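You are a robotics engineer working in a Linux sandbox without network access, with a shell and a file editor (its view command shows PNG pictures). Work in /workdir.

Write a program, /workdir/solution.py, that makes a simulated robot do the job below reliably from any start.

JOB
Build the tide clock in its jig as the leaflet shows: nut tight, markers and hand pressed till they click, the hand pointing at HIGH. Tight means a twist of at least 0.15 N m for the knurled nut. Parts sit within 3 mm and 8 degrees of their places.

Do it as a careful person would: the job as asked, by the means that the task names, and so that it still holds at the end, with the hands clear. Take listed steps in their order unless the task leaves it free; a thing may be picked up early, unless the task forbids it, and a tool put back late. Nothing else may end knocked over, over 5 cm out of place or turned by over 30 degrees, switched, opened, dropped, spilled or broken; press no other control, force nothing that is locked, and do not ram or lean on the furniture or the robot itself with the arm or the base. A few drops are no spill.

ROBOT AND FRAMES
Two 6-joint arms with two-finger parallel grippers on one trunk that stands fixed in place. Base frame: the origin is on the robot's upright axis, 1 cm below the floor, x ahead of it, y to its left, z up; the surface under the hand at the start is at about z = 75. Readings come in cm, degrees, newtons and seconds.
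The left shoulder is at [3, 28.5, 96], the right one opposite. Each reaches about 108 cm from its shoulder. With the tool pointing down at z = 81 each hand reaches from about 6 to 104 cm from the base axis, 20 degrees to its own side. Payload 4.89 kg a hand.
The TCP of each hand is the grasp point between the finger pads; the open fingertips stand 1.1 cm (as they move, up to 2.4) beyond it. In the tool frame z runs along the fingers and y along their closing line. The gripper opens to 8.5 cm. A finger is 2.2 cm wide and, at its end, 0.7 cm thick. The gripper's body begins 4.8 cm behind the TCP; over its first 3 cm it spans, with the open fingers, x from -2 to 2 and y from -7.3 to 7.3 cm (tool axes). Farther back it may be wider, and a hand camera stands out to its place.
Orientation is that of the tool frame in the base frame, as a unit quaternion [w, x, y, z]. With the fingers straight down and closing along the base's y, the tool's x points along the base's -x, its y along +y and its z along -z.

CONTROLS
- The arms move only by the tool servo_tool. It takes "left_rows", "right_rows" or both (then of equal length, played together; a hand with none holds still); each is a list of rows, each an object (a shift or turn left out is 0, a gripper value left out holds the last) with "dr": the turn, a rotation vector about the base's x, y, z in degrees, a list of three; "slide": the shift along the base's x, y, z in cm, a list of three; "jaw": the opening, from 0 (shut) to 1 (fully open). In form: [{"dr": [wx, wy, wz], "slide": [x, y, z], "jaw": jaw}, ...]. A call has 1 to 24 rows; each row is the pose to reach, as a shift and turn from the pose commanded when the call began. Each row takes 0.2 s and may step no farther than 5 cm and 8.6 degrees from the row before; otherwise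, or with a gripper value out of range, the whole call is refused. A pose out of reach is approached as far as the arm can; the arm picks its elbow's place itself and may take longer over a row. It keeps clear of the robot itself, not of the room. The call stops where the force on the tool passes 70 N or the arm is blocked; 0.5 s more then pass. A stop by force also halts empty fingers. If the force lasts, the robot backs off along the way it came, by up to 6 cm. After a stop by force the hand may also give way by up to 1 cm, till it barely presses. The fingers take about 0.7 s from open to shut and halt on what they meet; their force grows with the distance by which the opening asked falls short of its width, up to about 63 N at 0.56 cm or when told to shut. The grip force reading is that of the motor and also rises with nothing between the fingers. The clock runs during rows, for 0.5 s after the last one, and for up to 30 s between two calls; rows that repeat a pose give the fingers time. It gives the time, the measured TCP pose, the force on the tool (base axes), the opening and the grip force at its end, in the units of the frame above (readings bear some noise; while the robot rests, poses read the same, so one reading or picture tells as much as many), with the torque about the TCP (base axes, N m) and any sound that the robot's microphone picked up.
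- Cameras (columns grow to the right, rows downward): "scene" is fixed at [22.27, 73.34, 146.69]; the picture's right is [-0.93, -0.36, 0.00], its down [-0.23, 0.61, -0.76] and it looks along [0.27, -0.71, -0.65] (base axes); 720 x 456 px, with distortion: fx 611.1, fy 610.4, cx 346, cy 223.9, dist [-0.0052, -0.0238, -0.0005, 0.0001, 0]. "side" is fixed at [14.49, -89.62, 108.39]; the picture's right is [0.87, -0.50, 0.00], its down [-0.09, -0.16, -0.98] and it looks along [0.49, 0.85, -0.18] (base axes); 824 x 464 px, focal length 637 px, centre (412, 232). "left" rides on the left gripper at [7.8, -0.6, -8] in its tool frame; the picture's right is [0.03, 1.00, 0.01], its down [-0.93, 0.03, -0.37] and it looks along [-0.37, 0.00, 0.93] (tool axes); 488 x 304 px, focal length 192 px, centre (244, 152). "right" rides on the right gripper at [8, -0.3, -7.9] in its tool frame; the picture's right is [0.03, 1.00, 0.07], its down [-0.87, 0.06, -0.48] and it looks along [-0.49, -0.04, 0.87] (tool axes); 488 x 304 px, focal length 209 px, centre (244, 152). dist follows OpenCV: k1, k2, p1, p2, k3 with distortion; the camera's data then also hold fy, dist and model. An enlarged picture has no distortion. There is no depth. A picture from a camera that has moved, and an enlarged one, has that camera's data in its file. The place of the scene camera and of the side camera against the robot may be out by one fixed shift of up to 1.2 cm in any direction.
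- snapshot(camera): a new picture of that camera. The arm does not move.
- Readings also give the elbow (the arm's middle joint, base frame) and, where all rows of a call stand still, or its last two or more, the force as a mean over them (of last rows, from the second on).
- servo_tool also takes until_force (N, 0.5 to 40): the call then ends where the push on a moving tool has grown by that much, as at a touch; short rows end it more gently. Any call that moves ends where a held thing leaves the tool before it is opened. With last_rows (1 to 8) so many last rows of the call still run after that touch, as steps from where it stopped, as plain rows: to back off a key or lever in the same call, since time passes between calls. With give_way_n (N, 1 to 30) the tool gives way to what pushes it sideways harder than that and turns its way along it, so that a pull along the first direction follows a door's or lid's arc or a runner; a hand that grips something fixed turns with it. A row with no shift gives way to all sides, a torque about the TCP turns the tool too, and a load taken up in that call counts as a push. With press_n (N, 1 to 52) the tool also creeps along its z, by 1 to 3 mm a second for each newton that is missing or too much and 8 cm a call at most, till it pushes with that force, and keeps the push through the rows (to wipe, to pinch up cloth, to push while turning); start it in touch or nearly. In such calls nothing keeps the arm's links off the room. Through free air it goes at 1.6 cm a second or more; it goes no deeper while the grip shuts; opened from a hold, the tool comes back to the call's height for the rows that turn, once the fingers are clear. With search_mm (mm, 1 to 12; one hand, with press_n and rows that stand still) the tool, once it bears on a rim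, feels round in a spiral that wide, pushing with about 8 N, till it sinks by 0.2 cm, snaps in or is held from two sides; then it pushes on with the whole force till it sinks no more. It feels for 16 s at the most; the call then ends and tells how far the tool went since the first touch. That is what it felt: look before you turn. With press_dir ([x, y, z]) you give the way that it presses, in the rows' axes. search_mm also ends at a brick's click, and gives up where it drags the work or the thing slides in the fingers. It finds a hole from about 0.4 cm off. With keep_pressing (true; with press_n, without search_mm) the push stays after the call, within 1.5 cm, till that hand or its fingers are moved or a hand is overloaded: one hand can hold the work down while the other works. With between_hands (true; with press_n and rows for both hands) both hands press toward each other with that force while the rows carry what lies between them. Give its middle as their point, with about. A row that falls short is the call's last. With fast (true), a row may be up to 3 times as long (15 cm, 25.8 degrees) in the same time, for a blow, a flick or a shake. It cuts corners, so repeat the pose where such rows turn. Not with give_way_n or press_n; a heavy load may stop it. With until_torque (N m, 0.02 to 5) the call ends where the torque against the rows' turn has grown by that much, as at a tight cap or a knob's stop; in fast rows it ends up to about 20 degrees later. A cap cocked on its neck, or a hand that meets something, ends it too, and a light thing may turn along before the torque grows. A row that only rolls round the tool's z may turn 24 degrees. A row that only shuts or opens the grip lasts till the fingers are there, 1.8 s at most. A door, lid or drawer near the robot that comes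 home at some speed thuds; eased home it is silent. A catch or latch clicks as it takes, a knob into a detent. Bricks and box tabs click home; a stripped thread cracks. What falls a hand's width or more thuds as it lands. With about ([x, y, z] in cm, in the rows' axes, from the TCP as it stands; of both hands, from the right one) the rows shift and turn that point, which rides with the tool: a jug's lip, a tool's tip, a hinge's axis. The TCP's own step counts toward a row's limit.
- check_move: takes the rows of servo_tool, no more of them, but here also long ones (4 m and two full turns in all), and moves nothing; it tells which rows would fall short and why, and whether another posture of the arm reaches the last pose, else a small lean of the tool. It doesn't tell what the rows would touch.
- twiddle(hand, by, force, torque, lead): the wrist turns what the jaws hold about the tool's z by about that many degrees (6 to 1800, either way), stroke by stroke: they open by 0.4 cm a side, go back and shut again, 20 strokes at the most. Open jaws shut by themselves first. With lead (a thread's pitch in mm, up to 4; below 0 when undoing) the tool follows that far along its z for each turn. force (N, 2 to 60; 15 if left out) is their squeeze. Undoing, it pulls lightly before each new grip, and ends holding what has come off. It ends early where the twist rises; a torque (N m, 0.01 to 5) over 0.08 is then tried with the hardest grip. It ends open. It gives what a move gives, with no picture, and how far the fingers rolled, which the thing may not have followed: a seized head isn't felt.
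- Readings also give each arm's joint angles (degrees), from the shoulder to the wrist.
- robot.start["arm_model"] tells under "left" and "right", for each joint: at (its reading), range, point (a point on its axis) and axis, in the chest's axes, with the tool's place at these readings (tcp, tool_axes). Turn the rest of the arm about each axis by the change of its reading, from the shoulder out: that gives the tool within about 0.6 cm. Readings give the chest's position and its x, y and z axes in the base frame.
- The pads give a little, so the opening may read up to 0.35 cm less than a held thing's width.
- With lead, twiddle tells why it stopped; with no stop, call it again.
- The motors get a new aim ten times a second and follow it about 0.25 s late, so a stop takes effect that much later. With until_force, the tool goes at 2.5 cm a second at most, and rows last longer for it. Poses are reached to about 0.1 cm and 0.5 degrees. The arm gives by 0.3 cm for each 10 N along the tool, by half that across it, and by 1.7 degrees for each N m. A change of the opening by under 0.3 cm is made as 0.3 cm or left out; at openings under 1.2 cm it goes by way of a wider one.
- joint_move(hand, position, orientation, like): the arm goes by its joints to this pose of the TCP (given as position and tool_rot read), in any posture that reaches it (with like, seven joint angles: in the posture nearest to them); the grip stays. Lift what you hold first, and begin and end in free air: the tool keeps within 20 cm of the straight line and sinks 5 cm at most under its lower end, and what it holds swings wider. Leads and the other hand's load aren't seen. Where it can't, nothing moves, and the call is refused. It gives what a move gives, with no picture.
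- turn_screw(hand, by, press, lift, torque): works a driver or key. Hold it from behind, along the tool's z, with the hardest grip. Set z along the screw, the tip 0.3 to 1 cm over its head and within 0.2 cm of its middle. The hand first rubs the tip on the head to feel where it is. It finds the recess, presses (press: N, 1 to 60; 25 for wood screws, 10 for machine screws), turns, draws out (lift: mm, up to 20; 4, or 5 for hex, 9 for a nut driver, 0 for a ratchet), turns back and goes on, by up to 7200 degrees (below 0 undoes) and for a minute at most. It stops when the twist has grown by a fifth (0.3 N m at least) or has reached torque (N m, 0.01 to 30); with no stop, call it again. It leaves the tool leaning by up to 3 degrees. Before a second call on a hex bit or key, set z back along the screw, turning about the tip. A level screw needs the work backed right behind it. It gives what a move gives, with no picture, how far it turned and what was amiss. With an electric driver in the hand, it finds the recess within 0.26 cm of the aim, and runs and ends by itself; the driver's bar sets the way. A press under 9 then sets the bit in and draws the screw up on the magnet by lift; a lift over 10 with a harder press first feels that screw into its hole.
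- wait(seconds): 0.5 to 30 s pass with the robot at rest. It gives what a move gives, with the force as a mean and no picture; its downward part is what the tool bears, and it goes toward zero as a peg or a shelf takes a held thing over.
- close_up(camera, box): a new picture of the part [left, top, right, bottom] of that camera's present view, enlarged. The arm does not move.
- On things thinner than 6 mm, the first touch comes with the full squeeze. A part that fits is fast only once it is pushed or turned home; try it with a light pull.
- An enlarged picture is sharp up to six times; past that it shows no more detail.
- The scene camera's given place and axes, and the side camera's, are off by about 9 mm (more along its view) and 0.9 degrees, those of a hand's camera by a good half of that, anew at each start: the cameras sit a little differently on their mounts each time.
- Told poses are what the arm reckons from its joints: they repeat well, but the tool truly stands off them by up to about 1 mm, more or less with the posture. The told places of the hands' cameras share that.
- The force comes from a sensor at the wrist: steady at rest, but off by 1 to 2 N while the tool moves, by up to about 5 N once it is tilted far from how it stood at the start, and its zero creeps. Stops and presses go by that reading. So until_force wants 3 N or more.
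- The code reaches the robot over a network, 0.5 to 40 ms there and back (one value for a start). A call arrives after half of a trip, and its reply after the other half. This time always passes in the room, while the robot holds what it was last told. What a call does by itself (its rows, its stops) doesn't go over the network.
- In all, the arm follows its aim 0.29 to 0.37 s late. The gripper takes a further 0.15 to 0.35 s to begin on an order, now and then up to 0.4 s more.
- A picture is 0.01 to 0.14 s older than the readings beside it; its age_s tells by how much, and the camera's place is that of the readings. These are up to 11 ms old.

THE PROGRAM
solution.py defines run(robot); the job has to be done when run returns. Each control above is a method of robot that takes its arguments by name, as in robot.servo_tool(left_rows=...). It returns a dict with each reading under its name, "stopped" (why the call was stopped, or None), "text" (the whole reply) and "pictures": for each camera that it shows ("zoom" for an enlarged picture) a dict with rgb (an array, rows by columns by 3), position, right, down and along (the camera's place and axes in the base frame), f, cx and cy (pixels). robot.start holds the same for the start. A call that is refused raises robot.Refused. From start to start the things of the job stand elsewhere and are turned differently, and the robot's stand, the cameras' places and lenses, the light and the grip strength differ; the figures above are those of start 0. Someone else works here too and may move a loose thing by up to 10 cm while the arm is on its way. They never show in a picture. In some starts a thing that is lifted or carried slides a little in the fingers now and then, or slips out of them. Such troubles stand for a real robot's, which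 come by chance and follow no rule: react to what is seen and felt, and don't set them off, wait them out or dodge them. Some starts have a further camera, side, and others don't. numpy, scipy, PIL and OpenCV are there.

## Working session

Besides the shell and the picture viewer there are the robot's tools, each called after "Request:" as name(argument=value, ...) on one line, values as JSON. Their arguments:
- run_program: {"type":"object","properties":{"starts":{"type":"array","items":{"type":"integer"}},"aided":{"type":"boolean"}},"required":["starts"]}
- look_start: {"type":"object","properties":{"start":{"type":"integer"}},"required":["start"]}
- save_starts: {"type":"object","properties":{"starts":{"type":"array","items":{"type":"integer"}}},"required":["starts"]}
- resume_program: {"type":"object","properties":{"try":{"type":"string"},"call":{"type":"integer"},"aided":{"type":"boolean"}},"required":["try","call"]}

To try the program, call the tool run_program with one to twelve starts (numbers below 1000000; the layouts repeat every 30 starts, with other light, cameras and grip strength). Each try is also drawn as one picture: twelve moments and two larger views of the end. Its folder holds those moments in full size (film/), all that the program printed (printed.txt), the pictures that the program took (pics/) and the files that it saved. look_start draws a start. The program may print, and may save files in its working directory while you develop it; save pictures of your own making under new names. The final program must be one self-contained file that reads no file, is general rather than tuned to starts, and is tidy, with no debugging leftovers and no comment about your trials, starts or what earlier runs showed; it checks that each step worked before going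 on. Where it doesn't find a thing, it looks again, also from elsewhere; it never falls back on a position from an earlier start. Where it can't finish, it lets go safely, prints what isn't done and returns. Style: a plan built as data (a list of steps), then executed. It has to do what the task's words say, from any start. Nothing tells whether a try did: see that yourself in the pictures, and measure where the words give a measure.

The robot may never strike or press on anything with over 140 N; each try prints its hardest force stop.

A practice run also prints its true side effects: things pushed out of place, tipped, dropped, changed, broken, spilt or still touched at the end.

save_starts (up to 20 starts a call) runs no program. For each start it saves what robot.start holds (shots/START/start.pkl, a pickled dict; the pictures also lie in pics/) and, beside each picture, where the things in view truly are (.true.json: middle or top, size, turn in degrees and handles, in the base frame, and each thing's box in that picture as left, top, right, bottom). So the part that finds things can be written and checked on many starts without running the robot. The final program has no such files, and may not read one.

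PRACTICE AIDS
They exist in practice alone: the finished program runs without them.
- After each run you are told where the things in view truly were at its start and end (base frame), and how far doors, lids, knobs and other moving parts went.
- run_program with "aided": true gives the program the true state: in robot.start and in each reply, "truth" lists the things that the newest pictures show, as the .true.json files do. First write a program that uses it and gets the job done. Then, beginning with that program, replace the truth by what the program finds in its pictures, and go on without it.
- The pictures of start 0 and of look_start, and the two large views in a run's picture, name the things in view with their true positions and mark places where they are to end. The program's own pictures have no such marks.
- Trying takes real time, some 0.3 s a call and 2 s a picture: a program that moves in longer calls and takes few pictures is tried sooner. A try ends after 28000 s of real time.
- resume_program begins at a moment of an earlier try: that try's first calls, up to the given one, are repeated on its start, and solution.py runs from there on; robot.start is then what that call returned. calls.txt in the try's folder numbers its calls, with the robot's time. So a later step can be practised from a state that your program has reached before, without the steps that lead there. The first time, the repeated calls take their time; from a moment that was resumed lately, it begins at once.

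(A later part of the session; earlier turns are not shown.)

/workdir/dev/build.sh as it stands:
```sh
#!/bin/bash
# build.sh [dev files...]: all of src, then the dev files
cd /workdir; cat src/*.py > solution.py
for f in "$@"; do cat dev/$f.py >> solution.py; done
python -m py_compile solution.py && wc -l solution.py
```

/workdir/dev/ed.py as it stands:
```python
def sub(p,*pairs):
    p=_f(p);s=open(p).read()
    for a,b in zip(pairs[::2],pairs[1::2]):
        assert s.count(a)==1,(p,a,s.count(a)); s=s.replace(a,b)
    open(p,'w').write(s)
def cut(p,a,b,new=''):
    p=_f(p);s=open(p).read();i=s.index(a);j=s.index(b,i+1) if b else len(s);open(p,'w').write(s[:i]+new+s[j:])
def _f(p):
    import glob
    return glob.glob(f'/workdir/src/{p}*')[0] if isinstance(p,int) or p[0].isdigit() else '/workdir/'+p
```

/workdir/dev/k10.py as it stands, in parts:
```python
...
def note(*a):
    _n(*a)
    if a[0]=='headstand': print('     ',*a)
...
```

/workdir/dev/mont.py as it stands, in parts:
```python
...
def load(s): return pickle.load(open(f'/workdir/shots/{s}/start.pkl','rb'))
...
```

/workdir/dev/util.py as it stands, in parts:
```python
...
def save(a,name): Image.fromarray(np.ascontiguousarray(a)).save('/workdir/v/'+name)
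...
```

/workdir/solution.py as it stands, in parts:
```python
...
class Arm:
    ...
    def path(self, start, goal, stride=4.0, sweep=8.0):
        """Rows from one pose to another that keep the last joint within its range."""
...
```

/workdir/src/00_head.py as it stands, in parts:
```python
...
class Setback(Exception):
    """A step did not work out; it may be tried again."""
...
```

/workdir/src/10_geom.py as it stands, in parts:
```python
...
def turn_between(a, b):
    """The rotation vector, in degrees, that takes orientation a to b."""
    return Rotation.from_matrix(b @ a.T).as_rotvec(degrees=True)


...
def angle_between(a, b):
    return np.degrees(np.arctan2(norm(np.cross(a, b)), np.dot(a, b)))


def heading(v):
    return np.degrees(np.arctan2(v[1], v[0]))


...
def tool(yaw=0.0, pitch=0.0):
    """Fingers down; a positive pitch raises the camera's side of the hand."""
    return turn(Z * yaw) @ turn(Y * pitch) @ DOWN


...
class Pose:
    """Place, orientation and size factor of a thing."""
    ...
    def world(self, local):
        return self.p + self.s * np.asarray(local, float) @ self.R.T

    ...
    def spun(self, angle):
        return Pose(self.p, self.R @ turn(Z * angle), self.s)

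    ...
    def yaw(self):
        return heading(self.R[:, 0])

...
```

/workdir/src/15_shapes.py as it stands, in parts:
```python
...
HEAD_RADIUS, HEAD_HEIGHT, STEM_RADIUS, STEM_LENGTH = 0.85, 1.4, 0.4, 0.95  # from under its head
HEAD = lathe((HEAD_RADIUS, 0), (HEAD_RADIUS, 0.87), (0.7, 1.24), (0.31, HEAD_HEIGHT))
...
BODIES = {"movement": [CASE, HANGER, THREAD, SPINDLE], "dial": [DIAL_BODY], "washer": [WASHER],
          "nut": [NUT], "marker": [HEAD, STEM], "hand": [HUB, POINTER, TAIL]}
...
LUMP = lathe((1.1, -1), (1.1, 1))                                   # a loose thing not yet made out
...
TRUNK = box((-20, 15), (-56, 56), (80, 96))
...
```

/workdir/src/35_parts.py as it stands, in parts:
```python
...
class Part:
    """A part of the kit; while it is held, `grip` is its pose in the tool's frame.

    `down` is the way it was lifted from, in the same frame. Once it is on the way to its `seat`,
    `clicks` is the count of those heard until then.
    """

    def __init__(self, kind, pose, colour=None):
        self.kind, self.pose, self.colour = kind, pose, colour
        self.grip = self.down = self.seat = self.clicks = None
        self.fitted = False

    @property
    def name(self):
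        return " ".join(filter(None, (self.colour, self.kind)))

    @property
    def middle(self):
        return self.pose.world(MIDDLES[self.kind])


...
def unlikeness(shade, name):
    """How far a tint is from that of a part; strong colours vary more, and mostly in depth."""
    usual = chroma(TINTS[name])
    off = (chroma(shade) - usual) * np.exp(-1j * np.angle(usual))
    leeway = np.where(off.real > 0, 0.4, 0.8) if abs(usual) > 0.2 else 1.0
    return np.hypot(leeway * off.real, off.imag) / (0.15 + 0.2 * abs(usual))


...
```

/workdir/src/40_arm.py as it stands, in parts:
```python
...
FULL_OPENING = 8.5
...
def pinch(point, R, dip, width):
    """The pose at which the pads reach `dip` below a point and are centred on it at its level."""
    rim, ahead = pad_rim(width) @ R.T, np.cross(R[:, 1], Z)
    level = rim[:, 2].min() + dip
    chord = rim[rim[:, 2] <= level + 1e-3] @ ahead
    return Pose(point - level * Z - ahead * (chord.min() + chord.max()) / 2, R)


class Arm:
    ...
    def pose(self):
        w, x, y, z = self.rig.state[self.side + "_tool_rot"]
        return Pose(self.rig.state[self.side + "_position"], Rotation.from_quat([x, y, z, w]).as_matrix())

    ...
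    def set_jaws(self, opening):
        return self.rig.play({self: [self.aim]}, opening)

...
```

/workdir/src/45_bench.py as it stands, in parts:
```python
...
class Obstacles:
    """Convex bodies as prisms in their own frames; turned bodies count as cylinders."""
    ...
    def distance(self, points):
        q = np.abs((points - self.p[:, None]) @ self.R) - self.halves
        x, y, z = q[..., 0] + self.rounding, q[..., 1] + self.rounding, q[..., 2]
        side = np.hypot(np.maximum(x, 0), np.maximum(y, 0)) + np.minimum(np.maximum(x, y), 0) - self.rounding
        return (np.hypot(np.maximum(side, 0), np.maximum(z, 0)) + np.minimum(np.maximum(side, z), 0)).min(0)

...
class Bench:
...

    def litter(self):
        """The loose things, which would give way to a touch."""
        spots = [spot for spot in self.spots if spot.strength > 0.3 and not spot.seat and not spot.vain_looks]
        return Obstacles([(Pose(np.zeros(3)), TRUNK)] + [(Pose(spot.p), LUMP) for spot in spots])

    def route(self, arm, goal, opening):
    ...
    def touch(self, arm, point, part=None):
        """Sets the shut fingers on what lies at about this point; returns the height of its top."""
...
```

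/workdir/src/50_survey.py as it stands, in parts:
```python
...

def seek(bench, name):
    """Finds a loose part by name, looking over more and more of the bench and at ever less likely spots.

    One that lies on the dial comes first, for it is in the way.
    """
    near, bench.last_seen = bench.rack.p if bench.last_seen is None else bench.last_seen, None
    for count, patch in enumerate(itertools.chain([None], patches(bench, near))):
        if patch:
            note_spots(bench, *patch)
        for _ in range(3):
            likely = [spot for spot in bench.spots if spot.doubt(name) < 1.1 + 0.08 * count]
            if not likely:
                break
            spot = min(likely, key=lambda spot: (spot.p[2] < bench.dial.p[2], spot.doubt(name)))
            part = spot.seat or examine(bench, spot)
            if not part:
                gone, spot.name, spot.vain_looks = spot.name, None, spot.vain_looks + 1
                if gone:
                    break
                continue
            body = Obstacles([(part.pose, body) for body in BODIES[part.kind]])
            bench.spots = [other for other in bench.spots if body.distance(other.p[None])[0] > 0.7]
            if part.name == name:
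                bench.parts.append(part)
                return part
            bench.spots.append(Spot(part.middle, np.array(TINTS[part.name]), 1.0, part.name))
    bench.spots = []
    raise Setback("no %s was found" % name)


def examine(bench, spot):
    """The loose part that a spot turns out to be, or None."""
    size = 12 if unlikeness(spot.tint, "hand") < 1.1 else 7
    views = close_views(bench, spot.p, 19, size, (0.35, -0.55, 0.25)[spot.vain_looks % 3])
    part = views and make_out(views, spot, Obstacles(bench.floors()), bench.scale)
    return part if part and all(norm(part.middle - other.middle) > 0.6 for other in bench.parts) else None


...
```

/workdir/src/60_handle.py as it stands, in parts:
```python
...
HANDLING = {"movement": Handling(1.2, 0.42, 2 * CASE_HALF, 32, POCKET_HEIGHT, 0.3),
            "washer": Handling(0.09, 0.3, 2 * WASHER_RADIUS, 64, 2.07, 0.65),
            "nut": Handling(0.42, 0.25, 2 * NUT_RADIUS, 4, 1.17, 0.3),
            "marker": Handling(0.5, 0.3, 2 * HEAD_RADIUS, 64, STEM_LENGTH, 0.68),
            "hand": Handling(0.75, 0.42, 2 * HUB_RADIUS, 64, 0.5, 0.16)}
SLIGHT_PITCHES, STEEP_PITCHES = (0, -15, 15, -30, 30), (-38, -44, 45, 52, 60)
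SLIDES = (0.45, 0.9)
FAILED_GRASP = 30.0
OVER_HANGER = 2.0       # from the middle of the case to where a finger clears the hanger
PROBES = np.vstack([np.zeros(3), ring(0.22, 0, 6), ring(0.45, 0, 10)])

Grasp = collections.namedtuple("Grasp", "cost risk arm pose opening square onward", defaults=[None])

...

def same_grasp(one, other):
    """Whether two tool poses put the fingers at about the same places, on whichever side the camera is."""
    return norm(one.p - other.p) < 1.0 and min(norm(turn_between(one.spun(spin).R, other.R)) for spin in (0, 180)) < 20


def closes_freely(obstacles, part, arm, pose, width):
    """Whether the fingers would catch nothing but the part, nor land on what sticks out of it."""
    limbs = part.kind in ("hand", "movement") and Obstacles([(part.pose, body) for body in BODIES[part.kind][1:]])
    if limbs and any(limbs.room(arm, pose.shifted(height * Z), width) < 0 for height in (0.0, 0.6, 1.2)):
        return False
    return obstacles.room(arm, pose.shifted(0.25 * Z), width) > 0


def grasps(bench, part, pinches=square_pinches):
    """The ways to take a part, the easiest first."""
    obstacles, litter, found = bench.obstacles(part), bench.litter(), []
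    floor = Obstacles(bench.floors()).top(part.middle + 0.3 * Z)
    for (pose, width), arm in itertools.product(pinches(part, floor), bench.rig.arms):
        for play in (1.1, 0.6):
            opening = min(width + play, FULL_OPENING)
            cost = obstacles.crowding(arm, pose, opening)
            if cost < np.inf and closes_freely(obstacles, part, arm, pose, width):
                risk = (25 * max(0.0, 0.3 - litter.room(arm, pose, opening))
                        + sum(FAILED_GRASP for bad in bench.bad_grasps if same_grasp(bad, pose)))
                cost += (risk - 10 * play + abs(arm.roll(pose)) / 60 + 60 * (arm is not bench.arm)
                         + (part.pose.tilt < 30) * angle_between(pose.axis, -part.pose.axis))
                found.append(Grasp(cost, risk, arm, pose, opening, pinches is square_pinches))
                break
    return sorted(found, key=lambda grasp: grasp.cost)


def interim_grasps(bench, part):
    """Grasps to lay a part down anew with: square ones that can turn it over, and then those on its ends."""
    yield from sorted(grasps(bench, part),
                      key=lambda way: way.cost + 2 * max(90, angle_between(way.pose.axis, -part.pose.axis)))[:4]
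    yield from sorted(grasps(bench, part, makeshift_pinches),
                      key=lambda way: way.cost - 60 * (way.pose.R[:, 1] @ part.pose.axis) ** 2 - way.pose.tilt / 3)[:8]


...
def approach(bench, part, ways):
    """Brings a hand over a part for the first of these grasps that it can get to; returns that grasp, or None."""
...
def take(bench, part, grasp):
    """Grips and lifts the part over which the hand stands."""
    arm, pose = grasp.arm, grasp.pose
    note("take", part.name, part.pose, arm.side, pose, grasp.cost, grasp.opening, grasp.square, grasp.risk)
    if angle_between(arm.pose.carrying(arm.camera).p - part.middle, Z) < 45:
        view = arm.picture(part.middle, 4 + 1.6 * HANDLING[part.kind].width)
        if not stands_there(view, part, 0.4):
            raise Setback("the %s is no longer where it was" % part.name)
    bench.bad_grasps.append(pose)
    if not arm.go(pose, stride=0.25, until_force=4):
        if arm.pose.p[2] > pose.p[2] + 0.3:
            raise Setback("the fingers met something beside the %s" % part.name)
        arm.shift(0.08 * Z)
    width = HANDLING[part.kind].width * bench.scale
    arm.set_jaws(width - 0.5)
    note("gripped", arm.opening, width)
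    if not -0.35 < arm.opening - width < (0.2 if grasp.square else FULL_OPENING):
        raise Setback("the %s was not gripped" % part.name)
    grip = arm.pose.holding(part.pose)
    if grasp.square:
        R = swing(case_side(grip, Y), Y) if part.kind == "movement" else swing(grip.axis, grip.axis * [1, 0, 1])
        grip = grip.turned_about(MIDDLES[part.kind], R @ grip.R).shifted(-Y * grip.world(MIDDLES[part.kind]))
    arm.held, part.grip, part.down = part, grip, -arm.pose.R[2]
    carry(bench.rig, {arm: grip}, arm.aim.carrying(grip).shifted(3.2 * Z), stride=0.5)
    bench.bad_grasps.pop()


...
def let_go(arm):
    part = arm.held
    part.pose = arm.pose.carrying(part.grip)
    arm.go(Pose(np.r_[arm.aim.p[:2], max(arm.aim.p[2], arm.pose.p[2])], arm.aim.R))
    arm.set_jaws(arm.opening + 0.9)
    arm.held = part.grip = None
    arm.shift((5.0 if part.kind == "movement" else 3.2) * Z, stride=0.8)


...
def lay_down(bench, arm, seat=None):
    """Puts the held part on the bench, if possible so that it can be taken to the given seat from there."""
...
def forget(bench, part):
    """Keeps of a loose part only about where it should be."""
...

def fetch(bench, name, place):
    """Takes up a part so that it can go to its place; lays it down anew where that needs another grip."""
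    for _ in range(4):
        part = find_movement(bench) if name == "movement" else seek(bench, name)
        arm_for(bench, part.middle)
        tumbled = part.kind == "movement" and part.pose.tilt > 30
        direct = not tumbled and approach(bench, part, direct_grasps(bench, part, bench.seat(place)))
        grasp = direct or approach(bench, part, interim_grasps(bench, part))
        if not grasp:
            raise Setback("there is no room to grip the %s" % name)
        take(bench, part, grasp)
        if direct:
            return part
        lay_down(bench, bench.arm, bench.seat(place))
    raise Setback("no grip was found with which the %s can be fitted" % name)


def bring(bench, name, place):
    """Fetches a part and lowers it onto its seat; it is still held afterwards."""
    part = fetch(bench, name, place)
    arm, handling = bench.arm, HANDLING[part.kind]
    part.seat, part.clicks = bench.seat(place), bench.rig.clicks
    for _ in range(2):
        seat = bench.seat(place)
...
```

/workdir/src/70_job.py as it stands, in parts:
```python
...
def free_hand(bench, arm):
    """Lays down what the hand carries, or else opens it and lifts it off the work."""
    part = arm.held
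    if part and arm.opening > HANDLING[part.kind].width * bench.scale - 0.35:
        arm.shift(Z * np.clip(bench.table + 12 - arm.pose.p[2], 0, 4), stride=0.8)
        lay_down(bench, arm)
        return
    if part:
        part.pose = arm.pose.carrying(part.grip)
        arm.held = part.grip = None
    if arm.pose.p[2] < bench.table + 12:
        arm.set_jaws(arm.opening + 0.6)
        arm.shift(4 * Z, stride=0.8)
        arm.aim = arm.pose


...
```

```bash
cd /workdir; cp solution.py dev/solution_044.py; ls runs/044_start110/pics | tail -24 | tr '\n' ' '; tail -5 runs/044_start110/calls.txt | cut -c1-200; python - <<'EOF'
import glob,os
from PIL import Image, ImageDraw
fs=sorted(glob.glob('/workdir/runs/044_start110/pics/*.png'),key=lambda s:int(os.path.basename(s).split('_')[0]))[-21:]
fs=fs[:3]+fs[5::3]
M=Image.new('RGB',(480*3,300*3))
for i,f in enumerate(fs):
    im=Image.open(f).convert('RGB').resize((480,300));ImageDraw.Draw(im).text((4,4),os.path.basename(f),fill='yellow');M.paste(im,(480*(i%3),300*(i//3)))
M.save('/workdir/v/m.png')
EOF
```

```text
766_zoom.json 766_zoom.png 774_zoom.json 774_zoom.png 778_zoom.json 778_zoom.png 781_zoom.json 781_zoom.png 784_zoom.json 784_zoom.png 787_zoom.json 787_zoom.png 790_zoom.json 790_zoom.png 793_zoom.json 793_zoom.png 796_zoom.json 796_zoom.png 801_zoom.json 801_zoom.png 806_zoom.json 806_zoom.png 809_zoom.json 809_zoom.png 760 1143.2 s servo_tool
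761 1144.4 s servo_tool
762 1146.3 s servo_tool
763 1146.3 s check_move
764 1150.6 s servo_tool
```

View /workdir/v/m.png

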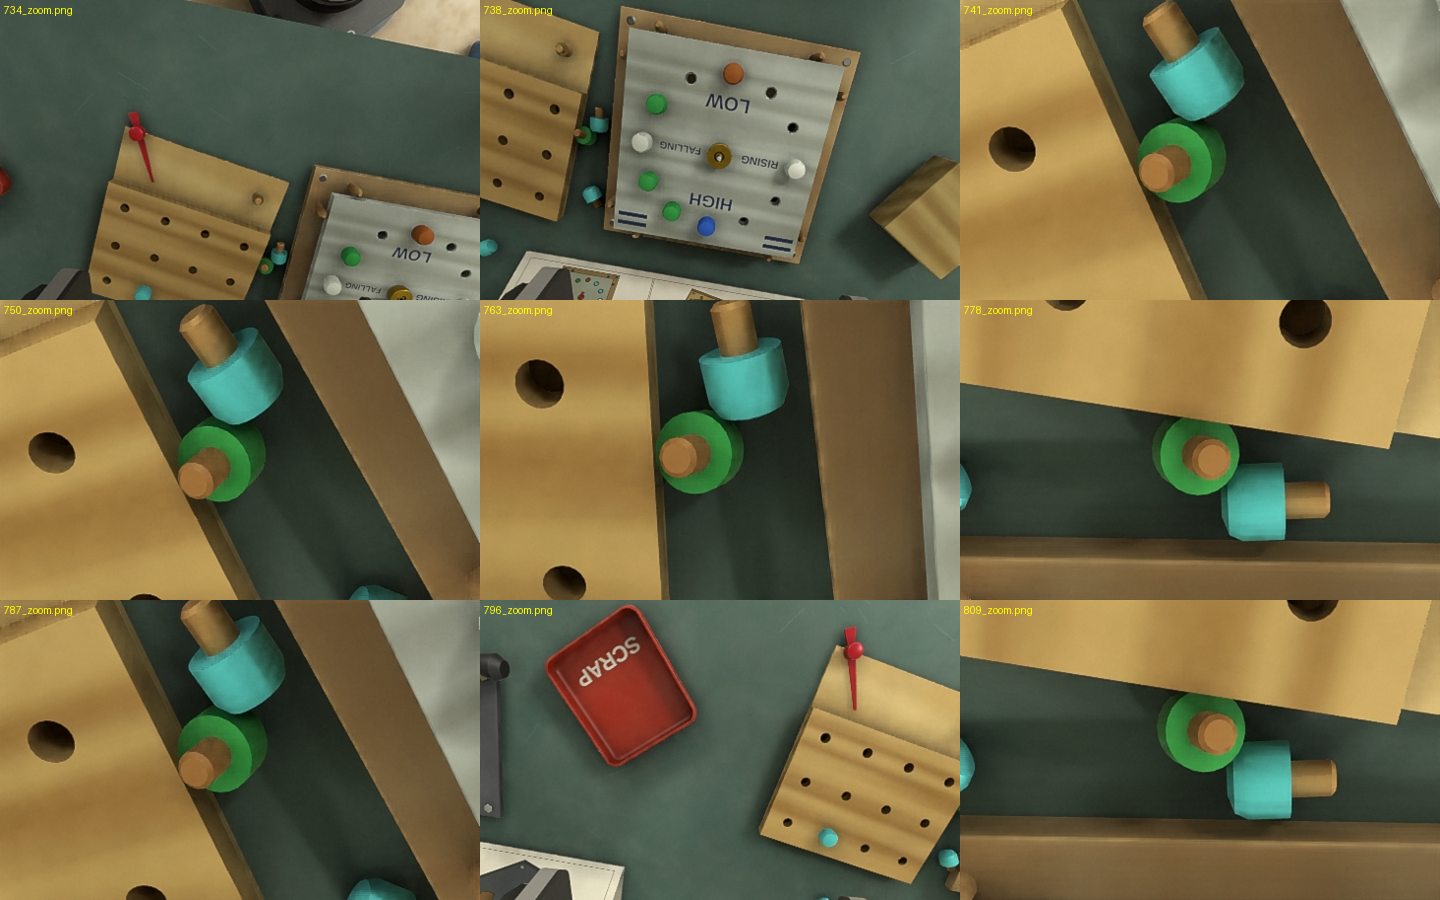

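Request:
save_starts(starts=[140,170,200,230,260,290,320,350,380,410,440,470])

```text
shots/140: start.pkl, pics/000_scene.true.json, pics/000_right.true.json, pics/000_left.true.json, pics/000_side.true.json
shots/170: start.pkl, pics/000_scene.true.json, pics/000_right.true.json, pics/000_left.true.json, pics/000_side.true.json
shots/200: start.pkl, pics/000_scene.true.json, pics/000_right.true.json, pics/000_left.true.json, pics/000_side.true.json
shots/230: start.pkl, pics/000_scene.true.json, pics/000_right.true.json, pics/000_left.true.json, pics/000_side.true.json
shots/260: start.pkl, pics/000_scene.true.json, pics/000_right.true.json, pics/000_left.true.json, pics/000_side.true.json
shots/290: start.pkl, pics/000_scene.true.json, pics/000_right.true.json, pics/000_left.true.json, pics/000_side.true.json
shots/320: start.pkl, pics/000_scene.true.json, pics/000_right.true.json, pics/000_left.true.json, pics/000_side.true.json
shots/350: start.pkl, pics/000_scene.true.json, pics/000_right.true.json, pics/000_left.true.json, pics/000_side.true.json
shots/380: start.pkl, pics/000_scene.true.json, pics/000_right.true.json, pics/000_left.true.json, pics/000_side.true.json
shots/410: start.pkl, pics/000_scene.true.json, pics/000_right.true.json, pics/000_left.true.json, pics/000_side.true.json
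shots/440: start.pkl, pics/000_scene.true.json, pics/000_right.true.json, pics/000_left.true.json, pics/000_side.true.json
shots/470: start.pkl, pics/000_scene.true.json, pics/000_right.true.json, pics/000_left.true.json, pics/000_side.true.json
```

```bash
cd /workdir; ls shots | tr '\n' ' '; ls shots/20 shots/20/pics; python -c "
import json,glob
t=json.load(open(glob.glob('shots/20/**/*scene.true.json',recursive=True)[0]))
t=t if isinstance(t,list) else list(t.values())[0]
for x in t[2:5]: print(x)
print([x.get('name') for x in t])"
```

```text
0 1 10 11 117 12 13 14 140 147 15 16 17 170 177 18 19 2 20 200 207 21 22 23 230 237 24 25 26 260 27 28 29 290 3 30 31 32 320 33 34 35 350 36 37 38 380 39 4 410 440 470 5 6 7 8 87 9 shots/20:
pics
start.pkl

shots/20/pics:
000_left.json
000_left.png
000_left.true.json
000_right.json
000_right.png
000_right.true.json
000_scene.json
000_scene.png
000_scene.true.json
000_side.json
000_side.png
000_side.true.jsonTraceback (most recent call last):
  File "<string>", line 5, in <module>
    for x in t[2:5]: print(x)
             ~^^^^^
TypeError: 'float' object is not subscriptable
```

```bash
cd /workdir; python -c "
import json,glob
t=json.load(open('shots/20/pics/000_scene.true.json'))
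print({k:(v if not isinstance(v,list) else len(v)) for k,v in t.items()})
t=[v for v in t.values() if isinstance(v,list)][0]
for x in t[4:6]: print(x)
print([x.get('name') for x in t])"; ls runs/044_start110 runs/043_start98 | grep -v ck_ | tr '\n' ' '; cat src/20_view.py | sed -n 1,110p
```

```text
{'time_s': 0.0, 'things': 16}
{'name': 'sea glass marker', 'centre': [52.5, -22.7, 75.2], 'size': [1.8, 1.8, 2.5], 'yaw': -163.0, 'tilt': 0, 'foot_top_z': [73.9, 76.5], 'box': [301, 188, 309, 198]}
{'name': 'sea glass marker', 'centre': [50.0, -39.8, 74.2], 'size': [1.8, 1.8, 2.5], 'yaw': 162.0, 'tilt': 90, 'foot_top_z': [73.3, 75.1], 'box': [256, 152, 266, 161]}
['clock movement', 'tide dial', 'dial washer', 'sea glass marker', 'sea glass marker', 'sea glass marker', 'sea glass marker', 'sea glass marker', 'sea glass marker', 'sea glass marker', 'sea glass marker', 'sea glass marker', 'sea glass marker', 'sea glass marker', 'sea glass marker', 'knurled nut']
runs/043_start98: calls.txt film film.png log.txt pics printed.txt solution.py  runs/044_start110: calls.txt film film.png pics printed.txt solution.py # ---------------------------------------------------------------- pictures


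class View:
    """A picture with its camera; `mount` corrects its told place and axes, `white` is its tint of grey."""

    def __init__(self, picture, mount=None, white=0.0):
        self.rgb = np.asarray(picture["rgb"], np.float32)
        self.told = Pose(picture["position"], Rotation.from_matrix(
            np.array([picture["right"], picture["down"], picture["along"]]).T).as_matrix())
        self.f = float(picture["f"])
        self.centre = np.array([picture["cx"], picture["cy"]], float) - 0.5
        self.size = np.array(self.rgb.shape[1::-1])
        self.mount, self.white = np.zeros(6) if mount is None else mount, white
        self.hidden = np.zeros(self.rgb.shape[:2], np.uint8)
        self.smooth = cv2.GaussianBlur(self.rgb, (0, 0), 0.8)

    @property
    def camera(self):
        return self.told.carrying(Pose(self.mount[:3], turn(self.mount[3:])))

    def hues(self):
        """The picture with its colours stressed over its shading."""
        logs = np.log(self.smooth + 10.0)
        return 80.0 * (logs - 0.5 * logs.mean(-1, keepdims=True))

    def darkness(self):
        return -self.smooth.mean(-1)

    def reduced(self, factor):
        """The same view with fewer pixels."""
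        size = self.size // factor
        rgb, hidden = (cv2.resize(image[:size[1] * factor, :size[0] * factor], size, interpolation=cv2.INTER_AREA)
                       for image in (self.rgb, self.hidden))
        cx, cy = (self.centre + 0.5) / factor
        view = View(dict(zip(("right", "down", "along"), self.told.R.T), position=self.told.p,
                         rgb=rgb, f=self.f / factor, cx=cx, cy=cy), self.mount, self.white)
        view.hidden = hidden
        return view

    def project(self, points):
        c = self.camera.local(points)
        return self.centre + self.f * c[..., :2] / np.maximum(c[..., 2:], 0.5)

    def rays(self, uv):
        d = (np.asarray(uv, float) - self.centre) / self.f
        return unit(np.concatenate([d, np.ones_like(d[..., :1])], -1) @ self.camera.R.T)

    def on_plane(self, uv, point, normal=Z):
        eye, rays = self.camera.p, self.rays(uv)
        return eye + rays * (np.dot(point - eye, normal) / (rays @ normal))[..., None]

    def pixels_per_cm(self, point):
        return self.f / max(self.camera.local(point)[2], 1.0)

    def hide(self, points, margin=2):
        """Marks what the convex body with these corners covers."""
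        hull = cv2.convexHull(np.clip(self.project(points), -2e4, 2e4).round().astype(np.int32))
        cv2.fillConvexPoly(self.hidden, hull, 1)
        cv2.polylines(self.hidden, [hull], True, 1, 2 * margin + 1)

    def shows(self, uv):
        inside = ((uv > 1) & (uv < self.size - 2)).all(-1)
        ij = np.clip(np.nan_to_num(uv), 0, self.size - 1).round().astype(int)
        return inside & (self.hidden[ij[..., 1], ij[..., 0]] == 0)

    def sample(self, uv, image=None):
        image = self.smooth if image is None else image
        grid = np.asarray(uv, np.float32).reshape(-1, uv.shape[-2], 2)
        out = cv2.remap(image, grid, None, cv2.INTER_LINEAR, borderMode=cv2.BORDER_REPLICATE)
        return out.reshape(uv.shape[:-1] + image.shape[2:])

    def flat(self, frame, xs, ys):
        """The picture laid onto the x-y plane of a frame (rows along x), and where it is valid."""
        grid = np.stack(np.broadcast_arrays(xs[:, None], ys[None, :], 0.0), -1)
        uv = self.project(frame.world(grid))
        return self.sample(uv), self.shows(uv)

    def edges(self, uv, normals, reach, image=None):
        """The distance along each normal to the strongest colour edge, and its strength.

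        With a one-channel image, only a fall of its value along the normal counts.
        """
        steps = np.arange(-reach - 2, reach + 2.1, 0.5)
        line = uv[:, None] + steps[None, :, None] * normals[:, None]
        along = (normals[:, ::-1] * [1, -1])[:, None]
        values = sum(self.sample(line + k * along, image) for k in (-1.5, 0, 1.5)) / 3
        fall = contrast(values[:, :-4] - values[:, 4:])
        steps = steps[2:-2]
        best = (fall * np.exp(-0.4 * (steps / reach) ** 2))[:, 1:-1].argmax(1) + 1
        rows = np.arange(len(uv))
        before, peak, after = (fall[rows, best + k] for k in (-1, 0, 1))
        shift = np.clip(0.25 * (after - before) / np.maximum(2 * peak - before - after, 1e-6), -0.5, 0.5)
        offset = steps[best] + shift
        found = self.shows(uv + offset[:, None] * normals) & (np.abs(offset) <= reach)
        return offset, np.maximum(peak, 0) * found


def path_edge(view, pose, corners, spacing=5.0, closed=True):
    """Points along a line of a thing, with the picture's normals.

    For a loop that runs anticlockwise as the camera sees it, they point outward.
    """
    a = np.asarray(corners, float)
    b = np.roll(a, -1, 0)
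    if not closed:
        a, b = a[:-1], b[:-1]
    run = view.project(pose.world(b)) - view.project(pose.world(a))
```

```bash
cd /workdir/dev; sed -n 1,40p mv.py; cat > jam.py <<'EOF'
import json,glob,re,numpy as np,itertools,collections
lay={}
for f in sorted(glob.glob('/workdir/runs/0[2-9]*/log.txt')):
    n=int(f.split('start')[1].split('/')[0])%30;t=open(f).read()
    def g(k):
        m=re.findall(r'#\d+ %s <\[([^\]]*)\] yaw(-?[\d.]+)'%k,t)
        return m and (np.array(m[-1][0].split(),float),float(m[-1][1]))
    if g('jig') and g('rack'): lay[n]=(g('jig'),g('rack'))
print(sorted(set(range(30))-set(lay)))
def dist(p,pose,lo,hi,s):
    a=np.radians(pose[1]);q=(p-pose[0])[:2]@np.array([[np.cos(a),-np.sin(a)],[np.sin(a),np.cos(a)]])
    d=np.maximum(np.array(lo)*s-q,q-np.array(hi)*s);return np.linalg.norm(np.maximum(d,0))+min(d.max(),0)
out=collections.defaultdict(list)
for d in sorted(glob.glob('/workdir/shots/*'),key=lambda s:int(s.split('/')[-1])):
    n=int(d.split('/')[-1]);T={}
    if n%30 not in lay: continue
    for f in glob.glob(d+'/pics/*.true.json'):
        for x in json.load(open(f))['things']:
            if 'marker' in x['name'] or 'nut' in x['name']: T[tuple(x['centre'])]=x
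    T=list(T.values());J,R=lay[n%30];s=max(x['size'][2] for x in T)/2.35;row=[]
    for x in T:
        p=np.array(x['centre']);dj=dist(p,J,(-10.84,)*2,(10.84,)*2,s);dr=dist(p,R,(-6.8,-8.8),(6.8,8.8),s)
        nb=min(np.linalg.norm((p-y['centre'])[:2]) for y in T if y is not x)
        if dr>-1 and (min(dj,dr)<1.5 or nb<3): row.append(f"{'nut ' if 'nut' in x['name'] else ''}t{x['tilt']}"+(f" j{dj:.1f}" if dj<3 else '')+(f" r{dr:.1f}" if dr<3 else '')+(f" n{nb:.1f}" if nb<3.5 else ''))
    if row: out[n%30].append(f'{n}: '+', '.join(row))
for k in sorted(out): print(k,' | '.join(out[k]))
EOF
python jam.py
```

```text
"sets of close views of the movement from logs"
import re,glob,sys;sys.path.insert(0,'/workdir/dev')
from util import *
G={'note':lambda *a:None}
exec(''.join(open(f).read() for f in sorted(glob.glob('/workdir/src/*.py'))),G);globals().update({k:v for k,v in G.items() if k[0]!='_'})
Pose.__repr__=lambda s:f"<{s.p} "+(f"axis{heading(s.axis):.0f}" if 12<s.tilt<168 else f"yaw{s.yaw:.1f}")+f" tilt{s.tilt:.1f}>"
np.set_printoptions(precision=2,suppress=True,linewidth=200)
arr=lambda s:np.array([float(x) for x in s.split()])
import pickle,io
def ck(run,tag):
    class U(pickle.Unpickler):
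        def persistent_load(s,k): return None if k=='robot' else G[k]
        def find_class(s,m,n): return Exception if n=='Refused' else super().find_class(m,n)
    return U(open(glob.glob(f'{rundir(run)}/ck_*_{tag}.pkl')[0],'rb')).load()['bench']
def cases(run,limit=99):
    b=ck(run,0);B=bycall(run);out=[];cal={}
    for l in open(rundir(run)+'/log.txt'):
        m=re.match(r'#(\d+) calibrated (\w+) \d+ \[(.*?)\].*\[(.*?)\]$',l)
        if m: cal[m[2]]=(arr(m[3]),arr(m[4]))
        m=re.match(r'#(\d+)   . pic (\w+)',l)
        if m: side=m[2]
        m=re.match(r'#(\d+) movement <\[(.*?)\] (?:yaw|axis)(\S+) tilt\S+> (\S+)',l)
        if m and len(out)<limit:
            ks=[k for k in B if k<=int(m[1])][-2:]
            out.append((int(m[1]),[View(lp(B[k]),*cal[side]) for k in ks],Pose(arr(m[2]),turn(Z*float(m[3])),b.scale),float(m[4])))
    return b,out
[]
0 0: t90 r1.3 | 30: t90 r1.3
2 2: t90 j1.2 r2.9 | 32: t90 j1.4 r2.0
4 4: t90 j1.3 | 34: t90 j1.4
5 5: t90 j2.6 r1.2 | 35: t90 j1.3 r2.6
7 7: t90 r1.2 | 37: t90 r1.2
8 8: t121 j1.0 | 38: t122 j0.9
14 14: t90 j1.2 r2.6
15 15: t90 j1.2 r2.5, t180 j1.8 r1.1
18 18: t90 j1.2 r2.8
20 20: t180 j2.1 r1.9 n3.0, t120 j1.0, t90 j1.7 r1.8 n3.0 | 140: t180 j2.9 r1.1 n3.1 | 170: t159 j3.0 r1.0 n3.2, t90 j1.3 | 230: t180 j2.8 r1.2 n2.1, t90 j2.0 r1.7 n2.1 | 260: t159 j2.8 r1.2 n1.9, t90 j1.5 r2.2 n1.9 | 320: t107 j1.5 r2.1 n3.2 | 350: t180 j2.0 r2.1 n2.4, t90 j2.5 r1.3 n2.4 | 380: t90 j1.3 | 440: t159 j3.0 r1.0 n3.5 | 470: t180 j2.2 r1.8 n2.2, t90 j1.2, t90 j2.0 r1.7 n2.2
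21 21: t90 j1.1 r2.9
23 23: t90 j1.4, t90 j1.4
24 24: t90 j1.2 r2.9
26 26: t90 j1.2 r2.2
27 27: t90 j1.0, t90 j1.3 | 87: t90 j1.0, t90 j1.3 | 117: t90 j1.0, t90 j1.3 | 147: t90 j1.0, t90 j1.3 | 177: t90 j1.0, t90 j1.3 | 207: t90 j1.0, t90 j1.3 | 237: t90 j1.0, t90 j1.3
28 28: t90 j1.1, t119 j0.7
29 29: t90 j1.1
```

```bash
cd /workdir/dev; cat > /tmp/e.py <<'EOF'
from ed import *
sub(60,'''FAILED_GRASP = 30.0
''','''CRAMPED, FAILED_GRASP = 12.0, 30.0      # the risk of a grasp that may brush a loose thing, and of one that has failed
''','''OVER_HANGER = 2.0       # from''','''OVER_HANGER = 2.0                       # from''',
'''"cost risk arm pose opening square onward"''','''"cost risk arm pose width opening square onward"''',
'''def same_grasp(one, other):
    """Whether two tool poses put the fingers at about the same places, on whichever side the camera is."""
    return norm(one.p - other.p) < 1.0 and min(norm(turn_between(one.spun(spin).R, other.R)) for spin in (0, 180)) < 20
''','''def stem_pinches(part, floor):
    """Tool poses that close on the end of a marker's stem, where that is clear of the floor."""
    axis, width = part.pose.axis, 2 * STEM_RADIUS * part.pose.s
    end = part.pose.world(Z * (0.2 - STEM_LENGTH))
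    if part.kind == "marker" and end[2] > floor + 0.5:
        yaws = heading(axis) + np.arange(0, 360, 15 if part.pose.tilt > 150 else 180)
        for yaw, pitch, slide in itertools.product(yaws, SLIGHT_PITCHES, (0, 0.6)):
            yield pinch(end - slide * axis * [1, 1, 0], tool(yaw, pitch), 0.3, width), width


def likeness(one, other):
    """How nearly, from 0 to 1, two tool poses put the fingertips at the same places."""
    off = (one.world(2.4 * Z) - other.world(2.4 * Z)) / [1.5, 1.5, 0.7]
    return np.exp(-off @ off - 6 * norm(np.cross(one.R[:, 1], other.R[:, 1])) ** 2)
''','''    limbs = part.kind in ("hand", "movement") and Obstacles([(part.pose, body) for body in BODIES[part.kind][1:]])
''','''    bodies = [HEAD] * int(width < 1.2) if part.kind == "marker" else BODIES[part.kind][1:]
    limbs = bodies and Obstacles([(part.pose, body) for body in bodies])
''','''                        + sum(FAILED_GRASP for bad in bench.bad_grasps if same_grasp(bad, pose)))''',
'''                        + sum(FAILED_GRASP * likeness(bad, pose) for bad in bench.bad_grasps))''',
'''Grasp(cost, risk, arm, pose, opening,''','''Grasp(cost, risk, arm, pose, width, opening,''',
'''    """Grasps to lay a part down anew with: square ones that can turn it over, and then those on its ends."""
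    yield from sorted(grasps(bench, part),
                      key=lambda way: way.cost + 2 * max(90, angle_between(way.pose.axis, -part.pose.axis)))[:4]
    yield from sorted(grasps(bench, part, makeshift_pinches),
                      key=lambda way: way.cost - 60 * (way.pose.R[:, 1] @ part.pose.axis) ** 2 - way.pose.tilt / 3)[:8]
''','''    """Grasps to lay a part down anew with, the least risky first.

    At about equal risk, square ones that can turn it over come before those on its ends or its stem.
    """
    axis = part.pose.axis
    merits = {square_pinches: lambda pose: -2 * max(90, angle_between(pose.axis, -axis)),
              makeshift_pinches: lambda pose: 60 * (pose.R[:, 1] @ axis) ** 2 + pose.tilt / 3,
              stem_pinches: lambda pose: angle_between(pose.axis, axis) / 3}
    ways = [way for pinches, merit in merits.items() for way in
            sorted(grasps(bench, part, pinches), key=lambda way: (way.risk // CRAMPED, way.cost - merit(way.pose)))[:5]]
    return sorted(ways, key=lambda way: way.risk // CRAMPED)
''','''    width = HANDLING[part.kind].width * bench.scale
    arm.set_jaws(width - 0.5)
    note("gripped", arm.opening, width)
    if not -0.35 < arm.opening - width < (0.2 if grasp.square else FULL_OPENING):''',
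'''    part.width = min(grasp.width, HANDLING[part.kind].width * bench.scale)
    arm.set_jaws(part.width - 0.5)
    note("gripped", arm.opening, part.width)
    if not -0.35 < arm.opening - part.width < (0.2 if grasp.square else FULL_OPENING):''',
'''    arm.set_jaws(arm.opening + 0.9)
    arm.held = part.grip = None''','''    arm.set_jaws(max(arm.opening, HANDLING[part.kind].width * part.pose.s - 0.1) + 0.9)
    arm.held = part.grip = None''',
'''def fetch(bench, name, place):
    """Takes up a part so that it can go to its place; lays it down anew where that needs another grip."""
    for _ in range(4):
''','''def make_room(bench, part, risk):
    """Lays a loose neighbour of a part aside, if it can be gripped at less than this risk; tells whether it did."""
    spot = min(bench.loose_spots(), key=lambda spot: norm(spot.p - part.middle), default=None)
    neighbour = spot and norm(spot.p - part.middle) < 4.0 and examine(bench, spot)
    if not neighbour:
        return False
    strike_off(bench, neighbour)
    bench.parts.append(neighbour)
    grasp = approach(bench, neighbour, [way for way in interim_grasps(bench, neighbour) if way.risk < risk])
    if not grasp:
        forget(bench, neighbour)
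        return False
    take(bench, neighbour, grasp)
    lay_down(bench, bench.arm)
    forget(bench, part)
    return True


def fetch(bench, name, place):
    """Takes up a part so that it can go to its place; lays it down anew where that needs another grip."""
    for _ in range(5):
''','''        grasp = direct or approach(bench, part, interim_grasps(bench, part))
        if not grasp:
            raise Setback("there is no room to grip the %s" % name)
        take(bench, part, grasp)
        if direct:
            return part
        lay_down''','''        if direct:
            take(bench, part, direct)
            return part
        ways = interim_grasps(bench, part)
        risk = ways[0].risk if ways else np.inf
        if risk > CRAMPED and make_room(bench, part, risk):
            continue
        grasp = approach(bench, part, ways)
        if not grasp:
            raise Setback("there is no room to grip the %s" % name)
        take(bench, part, grasp)
        lay_down''')
sub(45,'''    def litter(self):
        """The loose things, which would give way to a touch."""
        spots = [spot for spot in self.spots if spot.strength > 0.3 and not spot.seat and not spot.vain_looks]
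        return Obstacles([(Pose(np.zeros(3)), TRUNK)] + [(Pose(spot.p), LUMP) for spot in spots])
''','''    def loose_spots(self):
        return [spot for spot in self.spots if spot.strength > 0.3 and not spot.seat and not spot.vain_looks]

    def litter(self):
        """The loose things, which would give way to a touch."""
        return Obstacles([(Pose(np.zeros(3)), TRUNK)] + [(Pose(spot.p), LUMP) for spot in self.loose_spots()])
''')
sub(50,'''            body = Obstacles([(part.pose, body) for body in BODIES[part.kind]])
            bench.spots = [other for other in bench.spots if body.distance(other.p[None])[0] > 0.7]
''','''            strike_off(bench, part)
''','''def seek(bench, name):''','''def strike_off(bench, part):
    """Drops the spots that a part accounts for, but not a close neighbour of another colour."""
    body = Obstacles([(part.pose, body) for body in BODIES[part.kind]])
    strangers = [spot for spot in bench.loose_spots()
                 if min(unlikeness(spot.tint, part.name), unlikeness(spot.tint, "stem")) > 1.5]
    bench.spots = [spot for spot in bench.spots if body.distance(spot.p[None])[0] > (0.2 if spot in strangers else 0.7)]


def seek(bench, name):''')
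sub(35,'''    """A part of the kit; while it is held, `grip` is its pose in the tool's frame.
''','''    """A part of the kit; while it is held across `width`, `grip` is its pose in the tool's frame.
''','''self.grip = self.down = self.seat''','''self.grip = self.width = self.down = self.seat''')
sub(70,'''arm.opening > HANDLING[part.kind].width * bench.scale - 0.35''','''arm.opening > part.width - 0.35''')
EOF
PYTHONPATH=. python /tmp/e.py; python final.py; cd ..; dev/build.sh trace full
```

```text
undefined set()
unused method hues
 unused method darkness
set() 2489 lines
2588 solution.py
```

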